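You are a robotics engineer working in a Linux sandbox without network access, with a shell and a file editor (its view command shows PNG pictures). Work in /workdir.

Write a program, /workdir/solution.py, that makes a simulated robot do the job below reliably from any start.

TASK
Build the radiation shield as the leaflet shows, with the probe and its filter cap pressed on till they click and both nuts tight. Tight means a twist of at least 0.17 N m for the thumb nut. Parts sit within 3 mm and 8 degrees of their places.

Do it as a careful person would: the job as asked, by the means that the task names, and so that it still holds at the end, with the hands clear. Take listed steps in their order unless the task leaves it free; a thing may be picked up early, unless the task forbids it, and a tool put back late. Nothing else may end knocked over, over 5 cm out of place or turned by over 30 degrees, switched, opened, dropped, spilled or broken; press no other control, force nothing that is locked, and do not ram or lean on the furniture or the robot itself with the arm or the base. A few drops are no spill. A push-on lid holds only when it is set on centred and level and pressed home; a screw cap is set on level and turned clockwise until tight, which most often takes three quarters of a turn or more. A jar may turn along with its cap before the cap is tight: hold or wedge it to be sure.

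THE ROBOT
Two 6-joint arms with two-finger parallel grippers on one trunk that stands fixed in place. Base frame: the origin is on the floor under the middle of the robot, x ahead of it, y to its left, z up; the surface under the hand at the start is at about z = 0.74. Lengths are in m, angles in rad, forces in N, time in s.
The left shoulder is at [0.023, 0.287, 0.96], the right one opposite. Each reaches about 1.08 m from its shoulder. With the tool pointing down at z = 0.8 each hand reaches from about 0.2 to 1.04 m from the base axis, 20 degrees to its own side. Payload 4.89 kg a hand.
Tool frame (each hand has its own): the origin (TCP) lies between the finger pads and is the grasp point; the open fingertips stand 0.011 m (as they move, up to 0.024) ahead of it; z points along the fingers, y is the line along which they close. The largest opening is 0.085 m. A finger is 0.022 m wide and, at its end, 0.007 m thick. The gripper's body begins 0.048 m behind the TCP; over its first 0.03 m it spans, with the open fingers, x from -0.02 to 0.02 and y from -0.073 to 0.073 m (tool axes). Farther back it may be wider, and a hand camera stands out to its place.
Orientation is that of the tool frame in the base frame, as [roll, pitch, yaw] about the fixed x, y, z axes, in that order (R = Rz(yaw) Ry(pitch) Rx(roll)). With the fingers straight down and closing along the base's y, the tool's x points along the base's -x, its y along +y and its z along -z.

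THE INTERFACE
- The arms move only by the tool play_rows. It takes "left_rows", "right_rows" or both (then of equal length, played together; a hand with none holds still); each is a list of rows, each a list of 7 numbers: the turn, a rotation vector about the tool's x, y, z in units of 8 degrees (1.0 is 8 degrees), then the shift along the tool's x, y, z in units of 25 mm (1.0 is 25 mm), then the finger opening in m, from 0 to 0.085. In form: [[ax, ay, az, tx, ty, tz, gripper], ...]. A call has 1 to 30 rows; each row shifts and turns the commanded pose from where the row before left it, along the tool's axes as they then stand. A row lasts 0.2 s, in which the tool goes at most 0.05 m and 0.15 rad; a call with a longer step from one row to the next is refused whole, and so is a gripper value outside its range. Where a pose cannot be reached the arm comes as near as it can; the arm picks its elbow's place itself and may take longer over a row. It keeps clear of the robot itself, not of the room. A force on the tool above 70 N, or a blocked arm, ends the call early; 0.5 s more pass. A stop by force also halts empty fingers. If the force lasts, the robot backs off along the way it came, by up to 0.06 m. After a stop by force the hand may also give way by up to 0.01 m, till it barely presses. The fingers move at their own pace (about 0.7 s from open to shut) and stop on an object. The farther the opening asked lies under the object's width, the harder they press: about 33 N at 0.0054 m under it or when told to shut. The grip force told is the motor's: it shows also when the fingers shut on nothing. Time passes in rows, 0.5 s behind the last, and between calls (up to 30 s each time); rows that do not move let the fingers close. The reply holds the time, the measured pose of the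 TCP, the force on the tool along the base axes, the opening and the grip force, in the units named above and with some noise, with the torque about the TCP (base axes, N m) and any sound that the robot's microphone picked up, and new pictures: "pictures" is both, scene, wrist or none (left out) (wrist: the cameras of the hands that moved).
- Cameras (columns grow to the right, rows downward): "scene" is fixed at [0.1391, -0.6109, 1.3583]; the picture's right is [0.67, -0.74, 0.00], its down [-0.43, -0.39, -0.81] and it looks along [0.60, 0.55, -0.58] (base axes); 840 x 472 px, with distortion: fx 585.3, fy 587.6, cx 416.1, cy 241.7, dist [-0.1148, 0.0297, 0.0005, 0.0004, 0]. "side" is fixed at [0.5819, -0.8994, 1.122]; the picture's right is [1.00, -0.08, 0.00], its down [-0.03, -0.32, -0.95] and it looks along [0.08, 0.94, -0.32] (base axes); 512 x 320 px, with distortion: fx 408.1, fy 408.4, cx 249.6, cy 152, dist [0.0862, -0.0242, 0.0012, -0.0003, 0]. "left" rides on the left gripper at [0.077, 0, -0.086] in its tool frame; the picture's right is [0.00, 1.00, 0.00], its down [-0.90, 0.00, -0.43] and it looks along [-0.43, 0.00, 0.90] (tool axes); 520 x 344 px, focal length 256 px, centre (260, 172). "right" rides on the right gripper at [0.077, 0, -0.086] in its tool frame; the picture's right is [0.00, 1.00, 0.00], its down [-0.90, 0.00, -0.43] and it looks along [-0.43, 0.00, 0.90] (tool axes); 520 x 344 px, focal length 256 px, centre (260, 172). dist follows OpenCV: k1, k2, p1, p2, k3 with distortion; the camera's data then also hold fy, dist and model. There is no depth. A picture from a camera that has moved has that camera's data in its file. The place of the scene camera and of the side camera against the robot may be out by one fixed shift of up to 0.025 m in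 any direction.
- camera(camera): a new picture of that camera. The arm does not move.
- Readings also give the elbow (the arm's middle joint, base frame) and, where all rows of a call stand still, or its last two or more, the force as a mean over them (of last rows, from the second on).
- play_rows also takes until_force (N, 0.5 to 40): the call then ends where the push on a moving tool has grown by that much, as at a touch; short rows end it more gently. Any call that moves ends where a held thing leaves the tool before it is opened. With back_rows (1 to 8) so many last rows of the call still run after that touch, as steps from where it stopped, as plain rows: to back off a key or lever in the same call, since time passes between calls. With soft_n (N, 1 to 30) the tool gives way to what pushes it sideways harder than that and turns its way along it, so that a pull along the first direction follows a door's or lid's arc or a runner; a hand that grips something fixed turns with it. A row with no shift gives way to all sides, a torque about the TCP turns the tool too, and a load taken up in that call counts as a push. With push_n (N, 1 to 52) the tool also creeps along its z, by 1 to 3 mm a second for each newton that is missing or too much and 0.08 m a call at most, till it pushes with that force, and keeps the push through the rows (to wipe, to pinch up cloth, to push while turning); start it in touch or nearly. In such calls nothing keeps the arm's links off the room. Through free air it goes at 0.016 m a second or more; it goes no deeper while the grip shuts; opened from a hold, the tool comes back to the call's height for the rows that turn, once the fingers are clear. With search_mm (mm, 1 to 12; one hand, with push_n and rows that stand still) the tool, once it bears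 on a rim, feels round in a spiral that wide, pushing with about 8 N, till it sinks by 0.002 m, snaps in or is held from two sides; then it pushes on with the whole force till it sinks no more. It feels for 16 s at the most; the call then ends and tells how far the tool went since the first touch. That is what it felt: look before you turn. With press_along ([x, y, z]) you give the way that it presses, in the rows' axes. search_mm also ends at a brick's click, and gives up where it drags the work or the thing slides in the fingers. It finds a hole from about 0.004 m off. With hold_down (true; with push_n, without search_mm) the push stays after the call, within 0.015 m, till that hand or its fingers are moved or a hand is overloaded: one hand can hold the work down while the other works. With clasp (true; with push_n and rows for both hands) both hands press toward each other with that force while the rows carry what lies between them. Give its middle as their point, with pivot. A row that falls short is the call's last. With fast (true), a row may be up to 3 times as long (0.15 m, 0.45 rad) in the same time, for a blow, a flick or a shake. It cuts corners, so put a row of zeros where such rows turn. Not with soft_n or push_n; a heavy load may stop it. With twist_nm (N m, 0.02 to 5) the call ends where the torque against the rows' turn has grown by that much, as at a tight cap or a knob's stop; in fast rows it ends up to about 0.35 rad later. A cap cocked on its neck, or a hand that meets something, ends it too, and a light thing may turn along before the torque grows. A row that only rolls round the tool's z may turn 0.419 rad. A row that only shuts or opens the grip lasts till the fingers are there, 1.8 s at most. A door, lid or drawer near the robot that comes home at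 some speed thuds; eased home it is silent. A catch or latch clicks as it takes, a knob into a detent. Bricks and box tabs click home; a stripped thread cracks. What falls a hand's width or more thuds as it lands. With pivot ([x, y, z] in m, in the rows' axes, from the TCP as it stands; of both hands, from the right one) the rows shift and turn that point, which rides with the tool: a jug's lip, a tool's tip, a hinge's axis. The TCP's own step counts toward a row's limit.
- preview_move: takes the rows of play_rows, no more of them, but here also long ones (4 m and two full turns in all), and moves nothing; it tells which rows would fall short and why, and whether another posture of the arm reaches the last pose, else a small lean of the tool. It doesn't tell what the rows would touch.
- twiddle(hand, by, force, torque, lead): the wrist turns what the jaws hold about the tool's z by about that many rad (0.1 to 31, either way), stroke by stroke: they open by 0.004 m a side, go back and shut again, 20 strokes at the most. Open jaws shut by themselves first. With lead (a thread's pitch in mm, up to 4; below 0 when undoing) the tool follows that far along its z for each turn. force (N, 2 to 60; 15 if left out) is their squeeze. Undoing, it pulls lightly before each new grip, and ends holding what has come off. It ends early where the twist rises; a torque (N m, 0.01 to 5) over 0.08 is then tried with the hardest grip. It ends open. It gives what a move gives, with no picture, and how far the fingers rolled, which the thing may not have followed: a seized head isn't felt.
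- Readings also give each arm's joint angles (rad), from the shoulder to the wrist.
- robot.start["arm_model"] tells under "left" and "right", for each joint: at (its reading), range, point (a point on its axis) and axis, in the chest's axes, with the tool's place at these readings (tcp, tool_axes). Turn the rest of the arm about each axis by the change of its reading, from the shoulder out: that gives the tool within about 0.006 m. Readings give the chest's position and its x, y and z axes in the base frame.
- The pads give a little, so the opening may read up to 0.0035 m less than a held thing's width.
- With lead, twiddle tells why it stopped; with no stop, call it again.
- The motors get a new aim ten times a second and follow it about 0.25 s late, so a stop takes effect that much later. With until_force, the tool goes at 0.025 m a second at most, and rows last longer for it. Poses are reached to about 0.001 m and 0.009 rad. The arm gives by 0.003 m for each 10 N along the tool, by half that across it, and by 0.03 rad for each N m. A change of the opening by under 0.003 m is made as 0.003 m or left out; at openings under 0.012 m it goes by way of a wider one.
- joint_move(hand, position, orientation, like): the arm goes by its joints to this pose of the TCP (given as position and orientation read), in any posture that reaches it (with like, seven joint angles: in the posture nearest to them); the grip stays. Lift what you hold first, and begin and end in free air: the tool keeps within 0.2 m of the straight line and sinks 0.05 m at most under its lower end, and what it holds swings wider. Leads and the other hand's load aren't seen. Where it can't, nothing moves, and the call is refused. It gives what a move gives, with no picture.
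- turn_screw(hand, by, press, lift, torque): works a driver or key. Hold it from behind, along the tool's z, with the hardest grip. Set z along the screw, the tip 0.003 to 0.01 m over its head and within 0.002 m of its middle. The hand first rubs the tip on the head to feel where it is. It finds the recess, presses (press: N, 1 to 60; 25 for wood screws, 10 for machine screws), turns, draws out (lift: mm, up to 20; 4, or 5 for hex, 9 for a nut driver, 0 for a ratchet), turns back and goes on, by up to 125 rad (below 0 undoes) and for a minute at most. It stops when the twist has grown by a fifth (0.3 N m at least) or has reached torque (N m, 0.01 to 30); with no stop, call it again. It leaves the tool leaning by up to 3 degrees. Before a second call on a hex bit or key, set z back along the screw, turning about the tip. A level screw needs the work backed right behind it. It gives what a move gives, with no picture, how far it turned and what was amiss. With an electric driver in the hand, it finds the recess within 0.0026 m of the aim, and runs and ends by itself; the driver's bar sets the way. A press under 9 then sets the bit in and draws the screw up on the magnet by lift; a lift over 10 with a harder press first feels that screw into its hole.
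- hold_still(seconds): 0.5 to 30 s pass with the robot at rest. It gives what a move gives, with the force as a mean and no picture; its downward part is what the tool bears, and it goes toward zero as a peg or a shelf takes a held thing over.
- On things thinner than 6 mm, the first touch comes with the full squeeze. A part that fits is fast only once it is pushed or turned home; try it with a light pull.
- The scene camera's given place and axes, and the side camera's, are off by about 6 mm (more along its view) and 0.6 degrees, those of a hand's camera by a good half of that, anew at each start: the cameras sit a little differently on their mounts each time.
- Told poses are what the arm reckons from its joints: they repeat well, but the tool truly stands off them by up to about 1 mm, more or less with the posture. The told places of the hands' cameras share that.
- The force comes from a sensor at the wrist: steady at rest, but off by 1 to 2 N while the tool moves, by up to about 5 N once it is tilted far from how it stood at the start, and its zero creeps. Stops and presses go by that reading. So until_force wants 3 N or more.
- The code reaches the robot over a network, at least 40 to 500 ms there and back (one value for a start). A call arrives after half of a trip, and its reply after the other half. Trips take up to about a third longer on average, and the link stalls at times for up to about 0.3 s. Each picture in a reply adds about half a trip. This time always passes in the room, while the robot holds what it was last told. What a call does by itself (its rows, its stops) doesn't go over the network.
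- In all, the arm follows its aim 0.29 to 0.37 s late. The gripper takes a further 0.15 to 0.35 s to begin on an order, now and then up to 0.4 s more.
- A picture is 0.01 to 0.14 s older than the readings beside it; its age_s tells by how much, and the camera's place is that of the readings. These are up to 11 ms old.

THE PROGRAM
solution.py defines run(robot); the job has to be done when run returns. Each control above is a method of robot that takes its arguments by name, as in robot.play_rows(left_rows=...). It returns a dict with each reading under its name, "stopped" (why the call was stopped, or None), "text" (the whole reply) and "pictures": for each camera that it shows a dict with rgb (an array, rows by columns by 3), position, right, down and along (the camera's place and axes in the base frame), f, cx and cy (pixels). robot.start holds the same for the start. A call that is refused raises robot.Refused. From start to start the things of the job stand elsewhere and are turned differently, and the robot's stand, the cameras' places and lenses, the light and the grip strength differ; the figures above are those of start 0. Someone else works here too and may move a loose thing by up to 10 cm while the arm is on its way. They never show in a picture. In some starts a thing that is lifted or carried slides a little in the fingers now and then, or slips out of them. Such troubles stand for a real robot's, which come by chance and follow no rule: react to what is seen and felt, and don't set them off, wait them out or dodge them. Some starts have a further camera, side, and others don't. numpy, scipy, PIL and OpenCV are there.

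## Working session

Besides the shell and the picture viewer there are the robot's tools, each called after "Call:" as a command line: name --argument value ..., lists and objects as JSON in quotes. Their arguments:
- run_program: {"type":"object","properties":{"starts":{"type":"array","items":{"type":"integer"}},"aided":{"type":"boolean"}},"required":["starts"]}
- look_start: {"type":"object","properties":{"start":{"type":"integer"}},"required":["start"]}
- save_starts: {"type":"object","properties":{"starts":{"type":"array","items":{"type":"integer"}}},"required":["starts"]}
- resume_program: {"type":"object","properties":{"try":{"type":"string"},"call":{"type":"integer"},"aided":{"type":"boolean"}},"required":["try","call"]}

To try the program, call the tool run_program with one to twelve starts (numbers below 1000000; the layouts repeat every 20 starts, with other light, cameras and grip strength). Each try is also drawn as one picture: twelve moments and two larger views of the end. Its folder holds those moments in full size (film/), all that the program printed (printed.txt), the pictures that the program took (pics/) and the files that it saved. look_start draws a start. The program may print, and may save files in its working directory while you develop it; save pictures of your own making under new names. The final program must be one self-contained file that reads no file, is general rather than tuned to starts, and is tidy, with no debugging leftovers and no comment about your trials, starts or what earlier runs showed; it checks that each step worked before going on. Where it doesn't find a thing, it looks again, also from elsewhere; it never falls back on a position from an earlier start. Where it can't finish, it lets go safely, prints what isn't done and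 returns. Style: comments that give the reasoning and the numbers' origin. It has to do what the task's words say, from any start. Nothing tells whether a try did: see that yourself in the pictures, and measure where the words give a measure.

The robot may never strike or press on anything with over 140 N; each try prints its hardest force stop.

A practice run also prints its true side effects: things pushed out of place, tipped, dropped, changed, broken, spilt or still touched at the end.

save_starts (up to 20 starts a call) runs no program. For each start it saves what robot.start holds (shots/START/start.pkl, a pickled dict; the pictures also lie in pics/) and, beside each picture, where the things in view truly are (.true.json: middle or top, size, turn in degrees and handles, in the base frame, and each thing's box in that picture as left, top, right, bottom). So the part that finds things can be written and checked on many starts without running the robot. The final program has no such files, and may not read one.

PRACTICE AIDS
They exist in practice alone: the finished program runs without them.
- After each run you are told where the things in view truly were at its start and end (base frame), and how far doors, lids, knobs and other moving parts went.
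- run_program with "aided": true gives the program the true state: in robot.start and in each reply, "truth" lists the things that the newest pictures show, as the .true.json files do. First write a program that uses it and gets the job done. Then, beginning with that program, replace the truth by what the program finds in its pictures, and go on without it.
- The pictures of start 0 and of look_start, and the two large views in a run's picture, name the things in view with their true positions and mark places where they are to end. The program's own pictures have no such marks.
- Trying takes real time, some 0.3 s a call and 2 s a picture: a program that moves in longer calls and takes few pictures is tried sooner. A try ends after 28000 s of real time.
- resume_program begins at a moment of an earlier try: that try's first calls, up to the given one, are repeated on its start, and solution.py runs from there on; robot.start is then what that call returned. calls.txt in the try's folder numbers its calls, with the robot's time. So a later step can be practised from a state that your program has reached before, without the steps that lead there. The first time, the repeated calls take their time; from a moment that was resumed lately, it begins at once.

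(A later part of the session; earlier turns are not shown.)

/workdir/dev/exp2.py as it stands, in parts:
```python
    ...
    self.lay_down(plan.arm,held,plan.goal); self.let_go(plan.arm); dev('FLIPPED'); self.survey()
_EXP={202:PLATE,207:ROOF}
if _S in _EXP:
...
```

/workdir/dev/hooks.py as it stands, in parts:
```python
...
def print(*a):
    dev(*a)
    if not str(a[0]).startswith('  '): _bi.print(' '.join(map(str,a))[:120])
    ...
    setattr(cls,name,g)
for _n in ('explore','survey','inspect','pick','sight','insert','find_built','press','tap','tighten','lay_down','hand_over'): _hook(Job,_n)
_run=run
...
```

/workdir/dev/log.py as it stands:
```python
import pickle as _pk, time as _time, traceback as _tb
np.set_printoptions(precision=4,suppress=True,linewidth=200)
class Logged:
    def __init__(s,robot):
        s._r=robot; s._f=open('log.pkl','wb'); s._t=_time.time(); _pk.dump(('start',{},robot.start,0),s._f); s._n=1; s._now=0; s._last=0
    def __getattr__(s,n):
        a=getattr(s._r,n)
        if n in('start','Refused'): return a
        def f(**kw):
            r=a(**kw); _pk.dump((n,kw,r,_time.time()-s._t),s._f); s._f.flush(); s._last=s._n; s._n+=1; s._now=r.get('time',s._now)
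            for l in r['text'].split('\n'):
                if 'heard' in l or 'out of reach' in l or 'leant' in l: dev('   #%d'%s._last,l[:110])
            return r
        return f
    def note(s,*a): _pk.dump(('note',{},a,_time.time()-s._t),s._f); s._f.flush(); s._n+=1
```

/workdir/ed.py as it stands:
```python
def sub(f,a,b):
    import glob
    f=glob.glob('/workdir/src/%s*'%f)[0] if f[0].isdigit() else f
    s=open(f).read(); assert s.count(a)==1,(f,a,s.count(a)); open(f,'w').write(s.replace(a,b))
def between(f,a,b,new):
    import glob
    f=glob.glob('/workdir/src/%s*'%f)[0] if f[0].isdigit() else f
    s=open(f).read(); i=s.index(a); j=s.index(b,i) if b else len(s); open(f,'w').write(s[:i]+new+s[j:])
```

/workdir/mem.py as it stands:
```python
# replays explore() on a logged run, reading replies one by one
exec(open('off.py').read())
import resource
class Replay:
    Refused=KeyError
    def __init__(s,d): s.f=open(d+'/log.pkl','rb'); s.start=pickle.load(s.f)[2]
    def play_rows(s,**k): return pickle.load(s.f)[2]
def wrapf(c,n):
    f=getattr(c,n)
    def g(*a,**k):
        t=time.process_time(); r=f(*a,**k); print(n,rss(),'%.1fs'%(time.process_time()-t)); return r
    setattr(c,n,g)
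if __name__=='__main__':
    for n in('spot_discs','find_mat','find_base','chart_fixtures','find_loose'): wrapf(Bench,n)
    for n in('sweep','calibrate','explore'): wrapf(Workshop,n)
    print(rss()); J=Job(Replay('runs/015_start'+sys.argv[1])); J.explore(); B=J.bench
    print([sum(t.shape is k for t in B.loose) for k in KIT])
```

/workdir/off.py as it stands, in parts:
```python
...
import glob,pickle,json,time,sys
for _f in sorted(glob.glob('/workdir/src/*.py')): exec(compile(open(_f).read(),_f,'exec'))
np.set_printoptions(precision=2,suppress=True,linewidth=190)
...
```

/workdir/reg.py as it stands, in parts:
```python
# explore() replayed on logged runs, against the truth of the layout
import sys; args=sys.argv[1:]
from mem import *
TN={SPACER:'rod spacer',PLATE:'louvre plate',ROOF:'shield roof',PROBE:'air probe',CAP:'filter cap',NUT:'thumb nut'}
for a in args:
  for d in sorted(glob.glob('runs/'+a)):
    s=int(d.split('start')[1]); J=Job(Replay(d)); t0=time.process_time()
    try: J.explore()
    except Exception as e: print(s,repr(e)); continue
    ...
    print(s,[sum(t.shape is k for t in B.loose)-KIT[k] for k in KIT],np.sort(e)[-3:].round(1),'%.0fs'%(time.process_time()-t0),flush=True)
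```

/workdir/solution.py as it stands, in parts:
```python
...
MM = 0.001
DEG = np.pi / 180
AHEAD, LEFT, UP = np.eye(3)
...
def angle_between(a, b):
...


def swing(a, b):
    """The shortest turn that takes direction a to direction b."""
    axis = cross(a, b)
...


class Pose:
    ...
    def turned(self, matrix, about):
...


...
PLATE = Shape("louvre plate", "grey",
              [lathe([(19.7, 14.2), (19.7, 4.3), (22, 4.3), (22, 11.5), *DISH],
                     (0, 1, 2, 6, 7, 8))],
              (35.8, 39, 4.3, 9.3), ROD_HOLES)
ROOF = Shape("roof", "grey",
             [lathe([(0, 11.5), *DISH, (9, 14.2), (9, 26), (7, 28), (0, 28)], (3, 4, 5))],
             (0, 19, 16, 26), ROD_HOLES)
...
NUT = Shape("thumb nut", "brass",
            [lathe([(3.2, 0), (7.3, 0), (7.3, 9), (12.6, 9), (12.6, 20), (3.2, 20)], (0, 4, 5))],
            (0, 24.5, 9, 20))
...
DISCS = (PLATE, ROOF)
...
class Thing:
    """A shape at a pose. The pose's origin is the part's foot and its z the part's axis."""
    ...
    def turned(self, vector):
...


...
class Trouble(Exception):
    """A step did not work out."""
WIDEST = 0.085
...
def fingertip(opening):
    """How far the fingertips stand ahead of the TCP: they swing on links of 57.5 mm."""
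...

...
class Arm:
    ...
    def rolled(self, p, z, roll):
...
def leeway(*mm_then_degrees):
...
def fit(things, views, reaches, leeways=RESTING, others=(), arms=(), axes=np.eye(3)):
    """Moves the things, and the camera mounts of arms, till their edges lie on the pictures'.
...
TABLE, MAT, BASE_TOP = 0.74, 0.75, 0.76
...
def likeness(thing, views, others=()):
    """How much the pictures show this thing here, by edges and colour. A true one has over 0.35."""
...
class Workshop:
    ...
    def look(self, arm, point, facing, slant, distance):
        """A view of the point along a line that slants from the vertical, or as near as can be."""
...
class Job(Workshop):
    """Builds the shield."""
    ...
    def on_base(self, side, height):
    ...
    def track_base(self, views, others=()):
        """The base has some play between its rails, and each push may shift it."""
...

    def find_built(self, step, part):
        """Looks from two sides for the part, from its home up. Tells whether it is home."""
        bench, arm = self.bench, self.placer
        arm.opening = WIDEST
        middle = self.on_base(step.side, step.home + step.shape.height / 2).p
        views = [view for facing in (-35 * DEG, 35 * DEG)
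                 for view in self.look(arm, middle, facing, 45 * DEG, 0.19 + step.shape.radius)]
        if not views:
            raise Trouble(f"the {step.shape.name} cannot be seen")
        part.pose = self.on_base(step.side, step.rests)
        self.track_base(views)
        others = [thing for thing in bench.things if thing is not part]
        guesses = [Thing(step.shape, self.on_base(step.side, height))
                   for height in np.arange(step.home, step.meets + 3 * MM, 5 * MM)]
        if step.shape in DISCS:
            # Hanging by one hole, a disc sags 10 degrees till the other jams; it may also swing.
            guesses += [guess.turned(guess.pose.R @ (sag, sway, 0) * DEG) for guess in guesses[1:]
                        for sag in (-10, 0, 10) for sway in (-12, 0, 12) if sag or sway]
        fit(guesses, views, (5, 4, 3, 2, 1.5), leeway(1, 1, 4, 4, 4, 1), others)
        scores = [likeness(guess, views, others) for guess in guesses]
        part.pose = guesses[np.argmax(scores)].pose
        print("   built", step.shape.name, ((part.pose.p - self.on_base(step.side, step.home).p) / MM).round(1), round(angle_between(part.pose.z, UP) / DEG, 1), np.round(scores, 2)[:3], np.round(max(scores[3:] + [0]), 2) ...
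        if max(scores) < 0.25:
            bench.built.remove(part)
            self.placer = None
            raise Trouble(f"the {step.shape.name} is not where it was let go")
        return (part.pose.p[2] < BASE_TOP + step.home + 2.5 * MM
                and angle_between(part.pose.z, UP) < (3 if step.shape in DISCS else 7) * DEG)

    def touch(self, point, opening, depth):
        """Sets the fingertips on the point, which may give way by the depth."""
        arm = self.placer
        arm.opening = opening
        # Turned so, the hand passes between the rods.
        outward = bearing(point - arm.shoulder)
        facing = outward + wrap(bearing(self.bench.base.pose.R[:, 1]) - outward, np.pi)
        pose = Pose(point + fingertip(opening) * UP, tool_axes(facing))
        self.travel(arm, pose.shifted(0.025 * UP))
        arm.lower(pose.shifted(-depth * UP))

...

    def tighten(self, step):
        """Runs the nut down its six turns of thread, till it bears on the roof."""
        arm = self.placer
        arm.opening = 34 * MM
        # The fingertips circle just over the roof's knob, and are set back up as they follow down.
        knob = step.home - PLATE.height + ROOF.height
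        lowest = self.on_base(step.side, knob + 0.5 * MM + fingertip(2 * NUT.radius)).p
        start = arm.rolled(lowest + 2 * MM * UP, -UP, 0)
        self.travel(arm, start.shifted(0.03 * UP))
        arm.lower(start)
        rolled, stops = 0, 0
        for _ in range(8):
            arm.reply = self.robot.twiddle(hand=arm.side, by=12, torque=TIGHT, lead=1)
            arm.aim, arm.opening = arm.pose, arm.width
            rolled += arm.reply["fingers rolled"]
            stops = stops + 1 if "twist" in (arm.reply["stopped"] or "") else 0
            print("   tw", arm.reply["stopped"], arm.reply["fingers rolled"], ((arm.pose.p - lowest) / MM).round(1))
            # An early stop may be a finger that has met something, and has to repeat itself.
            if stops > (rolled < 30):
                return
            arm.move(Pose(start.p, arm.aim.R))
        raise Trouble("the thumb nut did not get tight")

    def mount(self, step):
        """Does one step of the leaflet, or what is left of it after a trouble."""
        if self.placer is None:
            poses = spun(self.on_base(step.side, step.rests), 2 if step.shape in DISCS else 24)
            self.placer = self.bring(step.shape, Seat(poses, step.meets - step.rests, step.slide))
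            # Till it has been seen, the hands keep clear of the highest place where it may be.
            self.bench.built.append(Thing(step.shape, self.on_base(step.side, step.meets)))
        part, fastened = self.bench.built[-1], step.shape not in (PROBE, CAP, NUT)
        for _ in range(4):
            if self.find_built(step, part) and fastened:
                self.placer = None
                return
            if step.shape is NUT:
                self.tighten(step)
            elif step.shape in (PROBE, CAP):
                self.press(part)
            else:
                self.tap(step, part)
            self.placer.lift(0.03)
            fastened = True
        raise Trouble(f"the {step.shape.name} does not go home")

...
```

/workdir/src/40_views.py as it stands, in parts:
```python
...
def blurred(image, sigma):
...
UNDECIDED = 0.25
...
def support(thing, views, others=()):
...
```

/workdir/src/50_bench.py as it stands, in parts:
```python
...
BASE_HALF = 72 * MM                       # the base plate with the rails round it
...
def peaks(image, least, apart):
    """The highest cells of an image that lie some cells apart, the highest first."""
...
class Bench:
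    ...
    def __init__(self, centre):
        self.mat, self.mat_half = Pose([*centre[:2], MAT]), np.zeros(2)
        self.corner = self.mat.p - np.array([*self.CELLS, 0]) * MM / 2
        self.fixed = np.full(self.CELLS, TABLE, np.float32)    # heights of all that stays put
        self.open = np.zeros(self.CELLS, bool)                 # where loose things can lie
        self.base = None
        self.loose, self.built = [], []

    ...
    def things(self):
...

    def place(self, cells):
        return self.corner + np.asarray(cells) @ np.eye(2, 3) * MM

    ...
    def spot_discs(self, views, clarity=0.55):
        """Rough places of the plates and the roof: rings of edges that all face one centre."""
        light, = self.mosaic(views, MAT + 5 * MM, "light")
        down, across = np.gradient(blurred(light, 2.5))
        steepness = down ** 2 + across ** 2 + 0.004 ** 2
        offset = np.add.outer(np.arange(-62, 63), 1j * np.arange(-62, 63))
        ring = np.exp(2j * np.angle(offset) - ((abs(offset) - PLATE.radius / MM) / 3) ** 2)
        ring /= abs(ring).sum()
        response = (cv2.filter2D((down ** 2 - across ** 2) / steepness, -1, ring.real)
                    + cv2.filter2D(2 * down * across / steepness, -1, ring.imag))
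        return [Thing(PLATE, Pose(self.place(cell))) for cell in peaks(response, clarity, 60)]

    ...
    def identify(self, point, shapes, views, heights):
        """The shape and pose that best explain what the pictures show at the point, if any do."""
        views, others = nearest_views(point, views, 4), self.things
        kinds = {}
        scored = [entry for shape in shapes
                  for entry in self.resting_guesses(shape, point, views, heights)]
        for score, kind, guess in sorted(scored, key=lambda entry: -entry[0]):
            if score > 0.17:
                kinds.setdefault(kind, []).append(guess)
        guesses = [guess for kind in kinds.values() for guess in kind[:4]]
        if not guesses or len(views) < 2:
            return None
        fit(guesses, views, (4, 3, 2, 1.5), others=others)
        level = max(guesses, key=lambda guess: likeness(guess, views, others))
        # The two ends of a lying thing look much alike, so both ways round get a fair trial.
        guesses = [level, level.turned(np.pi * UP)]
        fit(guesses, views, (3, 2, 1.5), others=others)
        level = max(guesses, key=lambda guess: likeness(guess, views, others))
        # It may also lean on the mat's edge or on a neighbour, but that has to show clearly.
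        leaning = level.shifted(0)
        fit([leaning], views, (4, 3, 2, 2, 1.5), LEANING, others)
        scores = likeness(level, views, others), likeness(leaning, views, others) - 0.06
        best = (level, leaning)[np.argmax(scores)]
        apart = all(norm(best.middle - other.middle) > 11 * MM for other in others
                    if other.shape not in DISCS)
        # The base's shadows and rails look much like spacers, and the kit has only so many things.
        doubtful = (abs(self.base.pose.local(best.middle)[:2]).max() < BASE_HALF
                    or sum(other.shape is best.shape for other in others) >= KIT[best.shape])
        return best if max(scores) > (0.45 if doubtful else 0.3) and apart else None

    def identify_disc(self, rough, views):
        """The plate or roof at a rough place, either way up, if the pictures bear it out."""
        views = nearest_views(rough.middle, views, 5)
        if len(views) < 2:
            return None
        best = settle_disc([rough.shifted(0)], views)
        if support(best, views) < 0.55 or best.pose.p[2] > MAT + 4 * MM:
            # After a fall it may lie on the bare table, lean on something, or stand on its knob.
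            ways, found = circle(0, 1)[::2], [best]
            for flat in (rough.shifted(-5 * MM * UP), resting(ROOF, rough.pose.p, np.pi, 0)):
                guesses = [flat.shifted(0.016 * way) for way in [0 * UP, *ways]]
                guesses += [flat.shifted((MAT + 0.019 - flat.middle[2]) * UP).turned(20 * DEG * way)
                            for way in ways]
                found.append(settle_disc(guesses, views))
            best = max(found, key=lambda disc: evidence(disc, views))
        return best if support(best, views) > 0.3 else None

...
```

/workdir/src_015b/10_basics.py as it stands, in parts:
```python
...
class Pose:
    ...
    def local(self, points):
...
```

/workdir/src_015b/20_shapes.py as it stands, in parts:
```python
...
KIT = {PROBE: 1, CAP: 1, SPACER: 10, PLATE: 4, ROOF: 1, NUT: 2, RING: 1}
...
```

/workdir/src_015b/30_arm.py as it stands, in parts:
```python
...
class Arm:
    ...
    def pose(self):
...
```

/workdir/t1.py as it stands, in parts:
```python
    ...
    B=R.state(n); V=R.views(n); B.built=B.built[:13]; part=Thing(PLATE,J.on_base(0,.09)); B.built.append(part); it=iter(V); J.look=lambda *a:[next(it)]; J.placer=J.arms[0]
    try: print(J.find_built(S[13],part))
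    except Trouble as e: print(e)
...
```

```bash
cd /workdir && python - <<'E'
from ed import *
sub('50','''        down, across = np.gradient(blurred(light, 2.5))
''','''        light[light < 3] = np.nan                              # no picture shows these cells
        down, across = map(np.nan_to_num, np.gradient(blurred(light, 2.5)))
''')
sub('50','peaks(response, clarity, 60)]','peaks(response * self.open, clarity, 60)]')
sub('50','self.open = np.zeros(self.CELLS, bool) ','self.open = np.ones(self.CELLS, bool)  ')
sub('50','''        # The base's shadows and rails look much like spacers, and the kit has only so many things.
        doubtful = (abs(self.base.pose.local(best.middle)[:2]).max() < BASE_HALF
                    or sum(other.shape is best.shape for other in others) >= KIT[best.shape])
''','''        # The base's shadows and rails look much like spacers.
        doubtful = abs(self.base.pose.local(best.middle)[:2]).max() < BASE_HALF or self.surplus(best)
''')
sub('50','support(best, views) > 0.3 else None','support(best, views) > (0.45 if self.surplus(best) else 0.3) else None')
sub('50','''    def place(self, cells):''','''    def surplus(self, thing):
        """Whether the thing would be one more of its kind than the kit has."""
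        return sum(other.shape is thing.shape for other in self.things) >= KIT[thing.shape]

    def place(self, cells):''')
E
(python reg.py '014*10[48]' '015*115' > o1.txt &  python reg.py '015*10[39]' > o2.txt; wait); paste o1.txt o2.txt
for s in 109 218; do grep -B5 -A3 "Trouble" runs/015_start$s/dev.txt | cut -c1-150; done; tail -32 runs/015_start218/dev.txt | cut -c1-150; grep -B4 -A5 "built roof" runs/015_start116/dev.txt | cut -c1-150; grep -E "leant|reach" runs/015*/dev.txt
```

```text
104 [0, 0, 0, 0, 0, 0, 0] [1.  1.  1.4] 33s	103 [0, 0, 0, 0, 0, 0, 0] [0.5 0.6 1.5] 31s
108 [0, 0, 0, 0, 0, 0, 0] [1.2 1.4 1.7] 36s	109 [0, 0, 0, 0, 0, 0, 0] [0.9 0.9 1.6] 44s
115 [0, 0, 0, 0, 0, 0, 0] [2.  2.2 2.8] 41s	
 212    #65 heard: snap
 225    base [449.6 -10.4] 0.2 0.63 2
 225    built probe [ 0.1 -0.1 -0.5] 0.8 [0.66 0.65 0.32] 0 2
 235 PICK filter cap right at [ 346. -406.  748.] lean 90 t15>-74 az90 x0 d3 g5 dr2
 241    hover 0.84 [ 0.   0.  -0.2]
 252 Trouble with the filter cap: the held thing left the tool.
 348 PICK filter cap right at [ 351. -250.  757.] lean 90 t14>-74 az90 x0 d3 g5 dr2
 355    hover 0.85 [-0.1 -0.  -0.1]
 368    sight 0.67 [-0.1 -0.  -0. ] [0. 0. 0.] 15.5 0.67
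--
 400    #126 heard: snap
 411    base [450.  -10.3] -0.0 0.59 2
 411    built filter cap [ 0.3 -0.  -0.6] 1.8 [0.77 0.54 0.51] 0 2
 420 PICK spacer right at [ 341. -323.  757.] lean 0 t0>0 az44 x0 d5 g5 dr32
 425    hover 0.7 [ 0.  -0.  -0.1]
 434 Trouble with the right spacer under louvre plate 1: the held thing left the tool.
 531 PICK spacer right at [ 293. -362.  756.] lean 0 t-14>-14 az44 x-3 d3 g5 dr30
 538    hover 0.64 [ 0.   0.  -0.1]
 552    sight 0.74 [-0.1 -0.1 -0.1] [ 0. -0.  0.] 14.0 0.74
 197    #65 heard: snap
 213    base [549.9 -59.4] 0.0 0.71 2
 213    built probe [-0.1  0.1  0.4] 0.3 [0.64 0.67 0.34] 0 2
 222 PICK filter cap right at [ 619. -430.  748.] lean 90 t14>-75 az90 x-3 d2 g4 dr0
 228    hover 0.85 [ 0.1  0.1 -0. ]
 237 Trouble with the filter cap: the held thing left the tool.
 346 PICK filter cap right at [ 643. -446.  747.] lean 90 t0>0 az180 x-6 d2 g5 dr0
 353    hover 0.89 [ 0.  -0.  -0.2]
 396 PICK filter cap left at [504. 110. 758.] lean 90 t25>-65 az-164 x3 d2 g5 dr5
--
1298    try 0 depth 9.7 short 0.3 [ 0.3 -0.1] [-0.1  1.3 -1.8]
1308    base [550.7 -59.6] 0.1 0.65 2
1308    built roof [ 0.6  0.3 -0.9] 0.3 [0.66 0.66 0.27] 0.34 2
1318 PICK thumb nut right at [ 447. -415.  759.] lean 0 t0>0 az45 x0 d7 g5 dr0
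1323    hover 0.82 [ 0. -0. -0.]
1332 Trouble with the right thumb nut: the held thing left the tool.
1423 PICK thumb nut right at [ 481. -312.  760.] lean 0 t0>0 az45 x0 d7 g5 dr0
1428    hover 0.86 [-0.   0.  -0.1]
1440    sight 0.87 [-0. -0. -0.] [-0.  0. -0.] 23.0 0.87
1440    sight 0.87 [-0. -0. -0.] [-0.  0. -0.] 23.0 0.87
1440    base [551.6 -58.7] -0.2 0.75 1
1446    try 0 depth 10.0 short 1.0 [-1.2 -0.2] [-5.  -2.   2.1]
1457    base [550.2 -59.3] -0.1 0.68 2
1457    built thumb nut [-0.2  0.1  5.9] 0.8 [0.37 0.79 0.79] 0.16 2
1510    tw None 12.008 [-0.3 -0.3  0.2]
1564    tw None 12.008 [-0.9  0.5  0. ]
1618    tw None 12.008 [-0.9 -0.8  1.1]
1646    tw the twist at the wrist rose to the torque asked for 2.199 [-1.1 -0.7  2.3]
1655    base [550.1 -59.6] -0.1 0.53 2
1655    built thumb nut [-0.2  0.5 -0.1] 0.6 [0.81 0.81 0.2 ] 0.12 2
1675 PICK thumb nut right at [ 722. -291.  750.] lean 180 t35>-55 az-180 x6 d1 g4 dr5
1691    hover 0.77 [ 0.  -0.1 -0.1]
1734 PICK thumb nut left at [503. 155. 762.] lean 90 t-14>75 az-30 x0 d3 g5 dr0
1742    hover 0.73 [-0.1  0.  -0.2]
1756    sight 0.78 [ 0.3 -0.   0.2] [-0. -0.  0.] 23.0 0.78
1756    base [551.4 -60. ] -0.2 0.68 1
1761    try 0 depth 2.6 short 8.4 [-0.8  0.7] [-2.6  0.9  1.1]
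1765    sight 0.78 [-0. -0. -0.] [-0. -0.  0.] 23.0 0.78
1765    base [552.3 -60.2] -0.2 0.74 1
1770    try 1 depth 1.4 short 9.6 [-0.8  0.5] [-1.1 -0.4  2. ]
1776    try 2 depth 9.4 short 1.6 [-0.6 -0. ] [-1.4  0.3  3.7]
1787    base [552.3 -60.2] -0.2 0.0 2
1787    built thumb nut [-2.   1.1  5.6] 1.1 [0.76 0.76 0.76] 0.15 2
1839    tw None 12.008 [-2.   0.8  0.6]
1891    tw None 12.008 [-2.1  0.3  0.6]
1945    tw None 12.008 [-1.9  0.5  0.6]
1973    tw the twist at the wrist rose to the torque asked for 2.443 [-2.2  0.7  2.2]
1983    base [552.3 -60.2] -0.2 0.0 2
1983    built thumb nut [-1.6  1.   0.1] 0.7 [0.8  0.81 0.18] 0.11 2
1988 The shield is built.
1988 end sim 1988 real 4240 cpu 179
1088    hover 0.81 [-0.1  0.1  0.1]
1102    sight 0.72 [ 0.1 -0.  -0.1] [ 0.1 -0.1 -0.1] 18.4 0.72
1108    try 0 depth 16.1 short 2.3 [0.7 0.6] [-0.5  0.6  5.3]
1120    base [501.  -10.1] 0.1 0.61 2
1120    built roof [-0.3 -0.3  2.4] 4.3 [0.66 0.66 0.24] 0.66 2
1147    base [500.6 -10.3] 0.4 0.68 2
1147    built roof [ 0.1  0.7 -0.2] 0.1 [0.67 0.67 0.27] 0.33 2
1156 PICK thumb nut right at [ 570. -272.  760.] lean 0 t0>0 az45 x0 d7 g5 dr0
1161    hover 0.87 [ 0. -0.  0.]
1172    sight 0.88 [-0.1 -0.  -0.1] [-0.  0. -0.] 23.2 0.88
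1172    base [501.8  -9.4] -0.1 0.78 1
1176    try 0 depth 1.7 short 9.3 [-0.5 -0.6] [ 0.   0.2 -0.9]
runs/015_start106/dev.txt: 302 Trouble with the filter cap: a pose was out of reach.
```

```bash
cd /workdir && python - <<'E'
from ed import *
between('80','    def find_built','    def touch','''    def locate(self, step, part, views):
        """Gives the part the pose over its home that the views show, and tells if they show it."""
        part.pose = self.on_base(step.side, step.rests)
        self.track_base(views)
        others = [thing for thing in self.bench.things if thing is not part]
        guesses = [Thing(step.shape, self.on_base(step.side, height))
                   for height in np.arange(step.home, step.meets + 3 * MM, 5 * MM)]
        if step.shape in DISCS:
            # Hanging by one hole, a disc sags 10 degrees till the other jams; it may also swing.
            guesses += [guess.turned(guess.pose.R @ (sag, sway, 0) * DEG) for guess in guesses[1:]
                        for sag in (-10, 0, 10) for sway in (-12, 0, 12) if sag or sway]
        fit(guesses, views, (5, 4, 3, 2, 1.5), leeway(1, 1, 4, 4, 4, 1), others)
        scores = [likeness(guess, views, others) for guess in guesses]
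        part.pose = guesses[np.argmax(scores)].pose
        print("   built", step.shape.name, ((part.pose.p - self.on_base(step.side, step.home).p) / MM).round(1), round(angle_between(part.pose.z, UP) / DEG, 1), np.round(scores, 2)[:3], np.round(max(scores[3:] + [0]), 2), len(views))
        return max(scores) > UNDECIDED

    def is_home(self, step, part):
        """Looks for the part from two sides, if need be with the other hand too."""
        middle = self.on_base(step.side, step.home + step.shape.height / 2).p
        for arm in sorted(self.arms, key=lambda arm: arm is not self.placer):
            arm.opening = WIDEST
            views = [view for facing in (-35 * DEG, 35 * DEG)
                     for view in self.look(arm, middle, facing, 45 * DEG, 0.19 + step.shape.radius)]
            if self.locate(step, part, views):
                lean = angle_between(part.pose.z, UP) / DEG
                return (part.pose.p[2] < BASE_TOP + step.home + 2.5 * MM
                        and lean < (3 if step.shape in DISCS else 7))
        self.bench.built.remove(part)
        self.placer = None
        raise Trouble(f"the {step.shape.name} is not where it was let go")

''')
sub('80','self.find_built(step, part)','self.is_home(step, part)')
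sub('80','def tighten(self, step):','def tighten(self, step, nut):')
sub('80','self.tighten(step)','self.tighten(step, part)')
sub('80','''        knob = step.home - PLATE.height + ROOF.height
        lowest = self.on_base(step.side, knob + 0.5 * MM + fingertip(2 * NUT.radius)).p
        start = arm.rolled(lowest + 2 * MM * UP, -UP, 0)
''','''        knob = BASE_TOP + step.home - PLATE.height + ROOF.height
        start = arm.rolled(np.r_[nut.middle[:2], knob + 2.5 * MM + fingertip(2 * NUT.radius)], -UP, 0)
''')
sub('80','(arm.pose.p - lowest)','(arm.pose.p - start.p)')
sub('dev/hooks.py',"'find_built'","'is_home'")
E
cat > build.sh <<'E'
# sh build.sh [dev files...]
python - "$@" <<'P'
import glob,sys,re
parts=[open(f).read().rstrip('\n') for f in sorted(glob.glob('/workdir/src/*.py'))+sys.argv[1:]]
s='\n\n\n'.join(parts)+'\n'
if not sys.argv[1:]: s=re.sub(r'(?m)^ *print\("   .*\n','',s)
compile(s,'solution.py','exec'); open('/workdir/solution.py','w').write(s)
P
E
sed -i 's/_EXP={202:PLATE,207:ROOF}/_EXP={222:PLATE,207:ROOF}/' dev/exp2.py
cat >> dev/exp2.py <<'E'
    _hd=Job.handiness
    _plans=plans
    def plans(bench,arms,things,seat): return _plans(bench,arms,[t for t in things if t.overturned and t.shape in DISCS] or things,seat)
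E
sed -i 's/J.find_built/J.is_home/' t1.py; python t1.py | cut -c1-120 | head -9; sh build.sh dev/log.py dev/hooks.py dev/exp2.py; df -h /workdir | tail -1; du -sh runs
```

```text
   base [800.3 -10.1] 0.1 0.56 2
   built louvre plate [-0.  -2.3 12.6] 10.9 [0.19 0.23 0.81] 0.81 2
False
   base [800.3 -10.3] 0.1 0.53 2
   built louvre plate [-3.  -2.2 12.8] 15.6 [0.12 0.15 0.24] 0.79 2
False
   base [ 500.6 -109.4] -0.2 0.5 2
   built louvre plate [-0.8  2.5 12.4] 11.0 [0.16 0.21 0.21] 0.69 2
False
/dev/vda        252G  6.7G   75G   9% /
5.0G	runs
```

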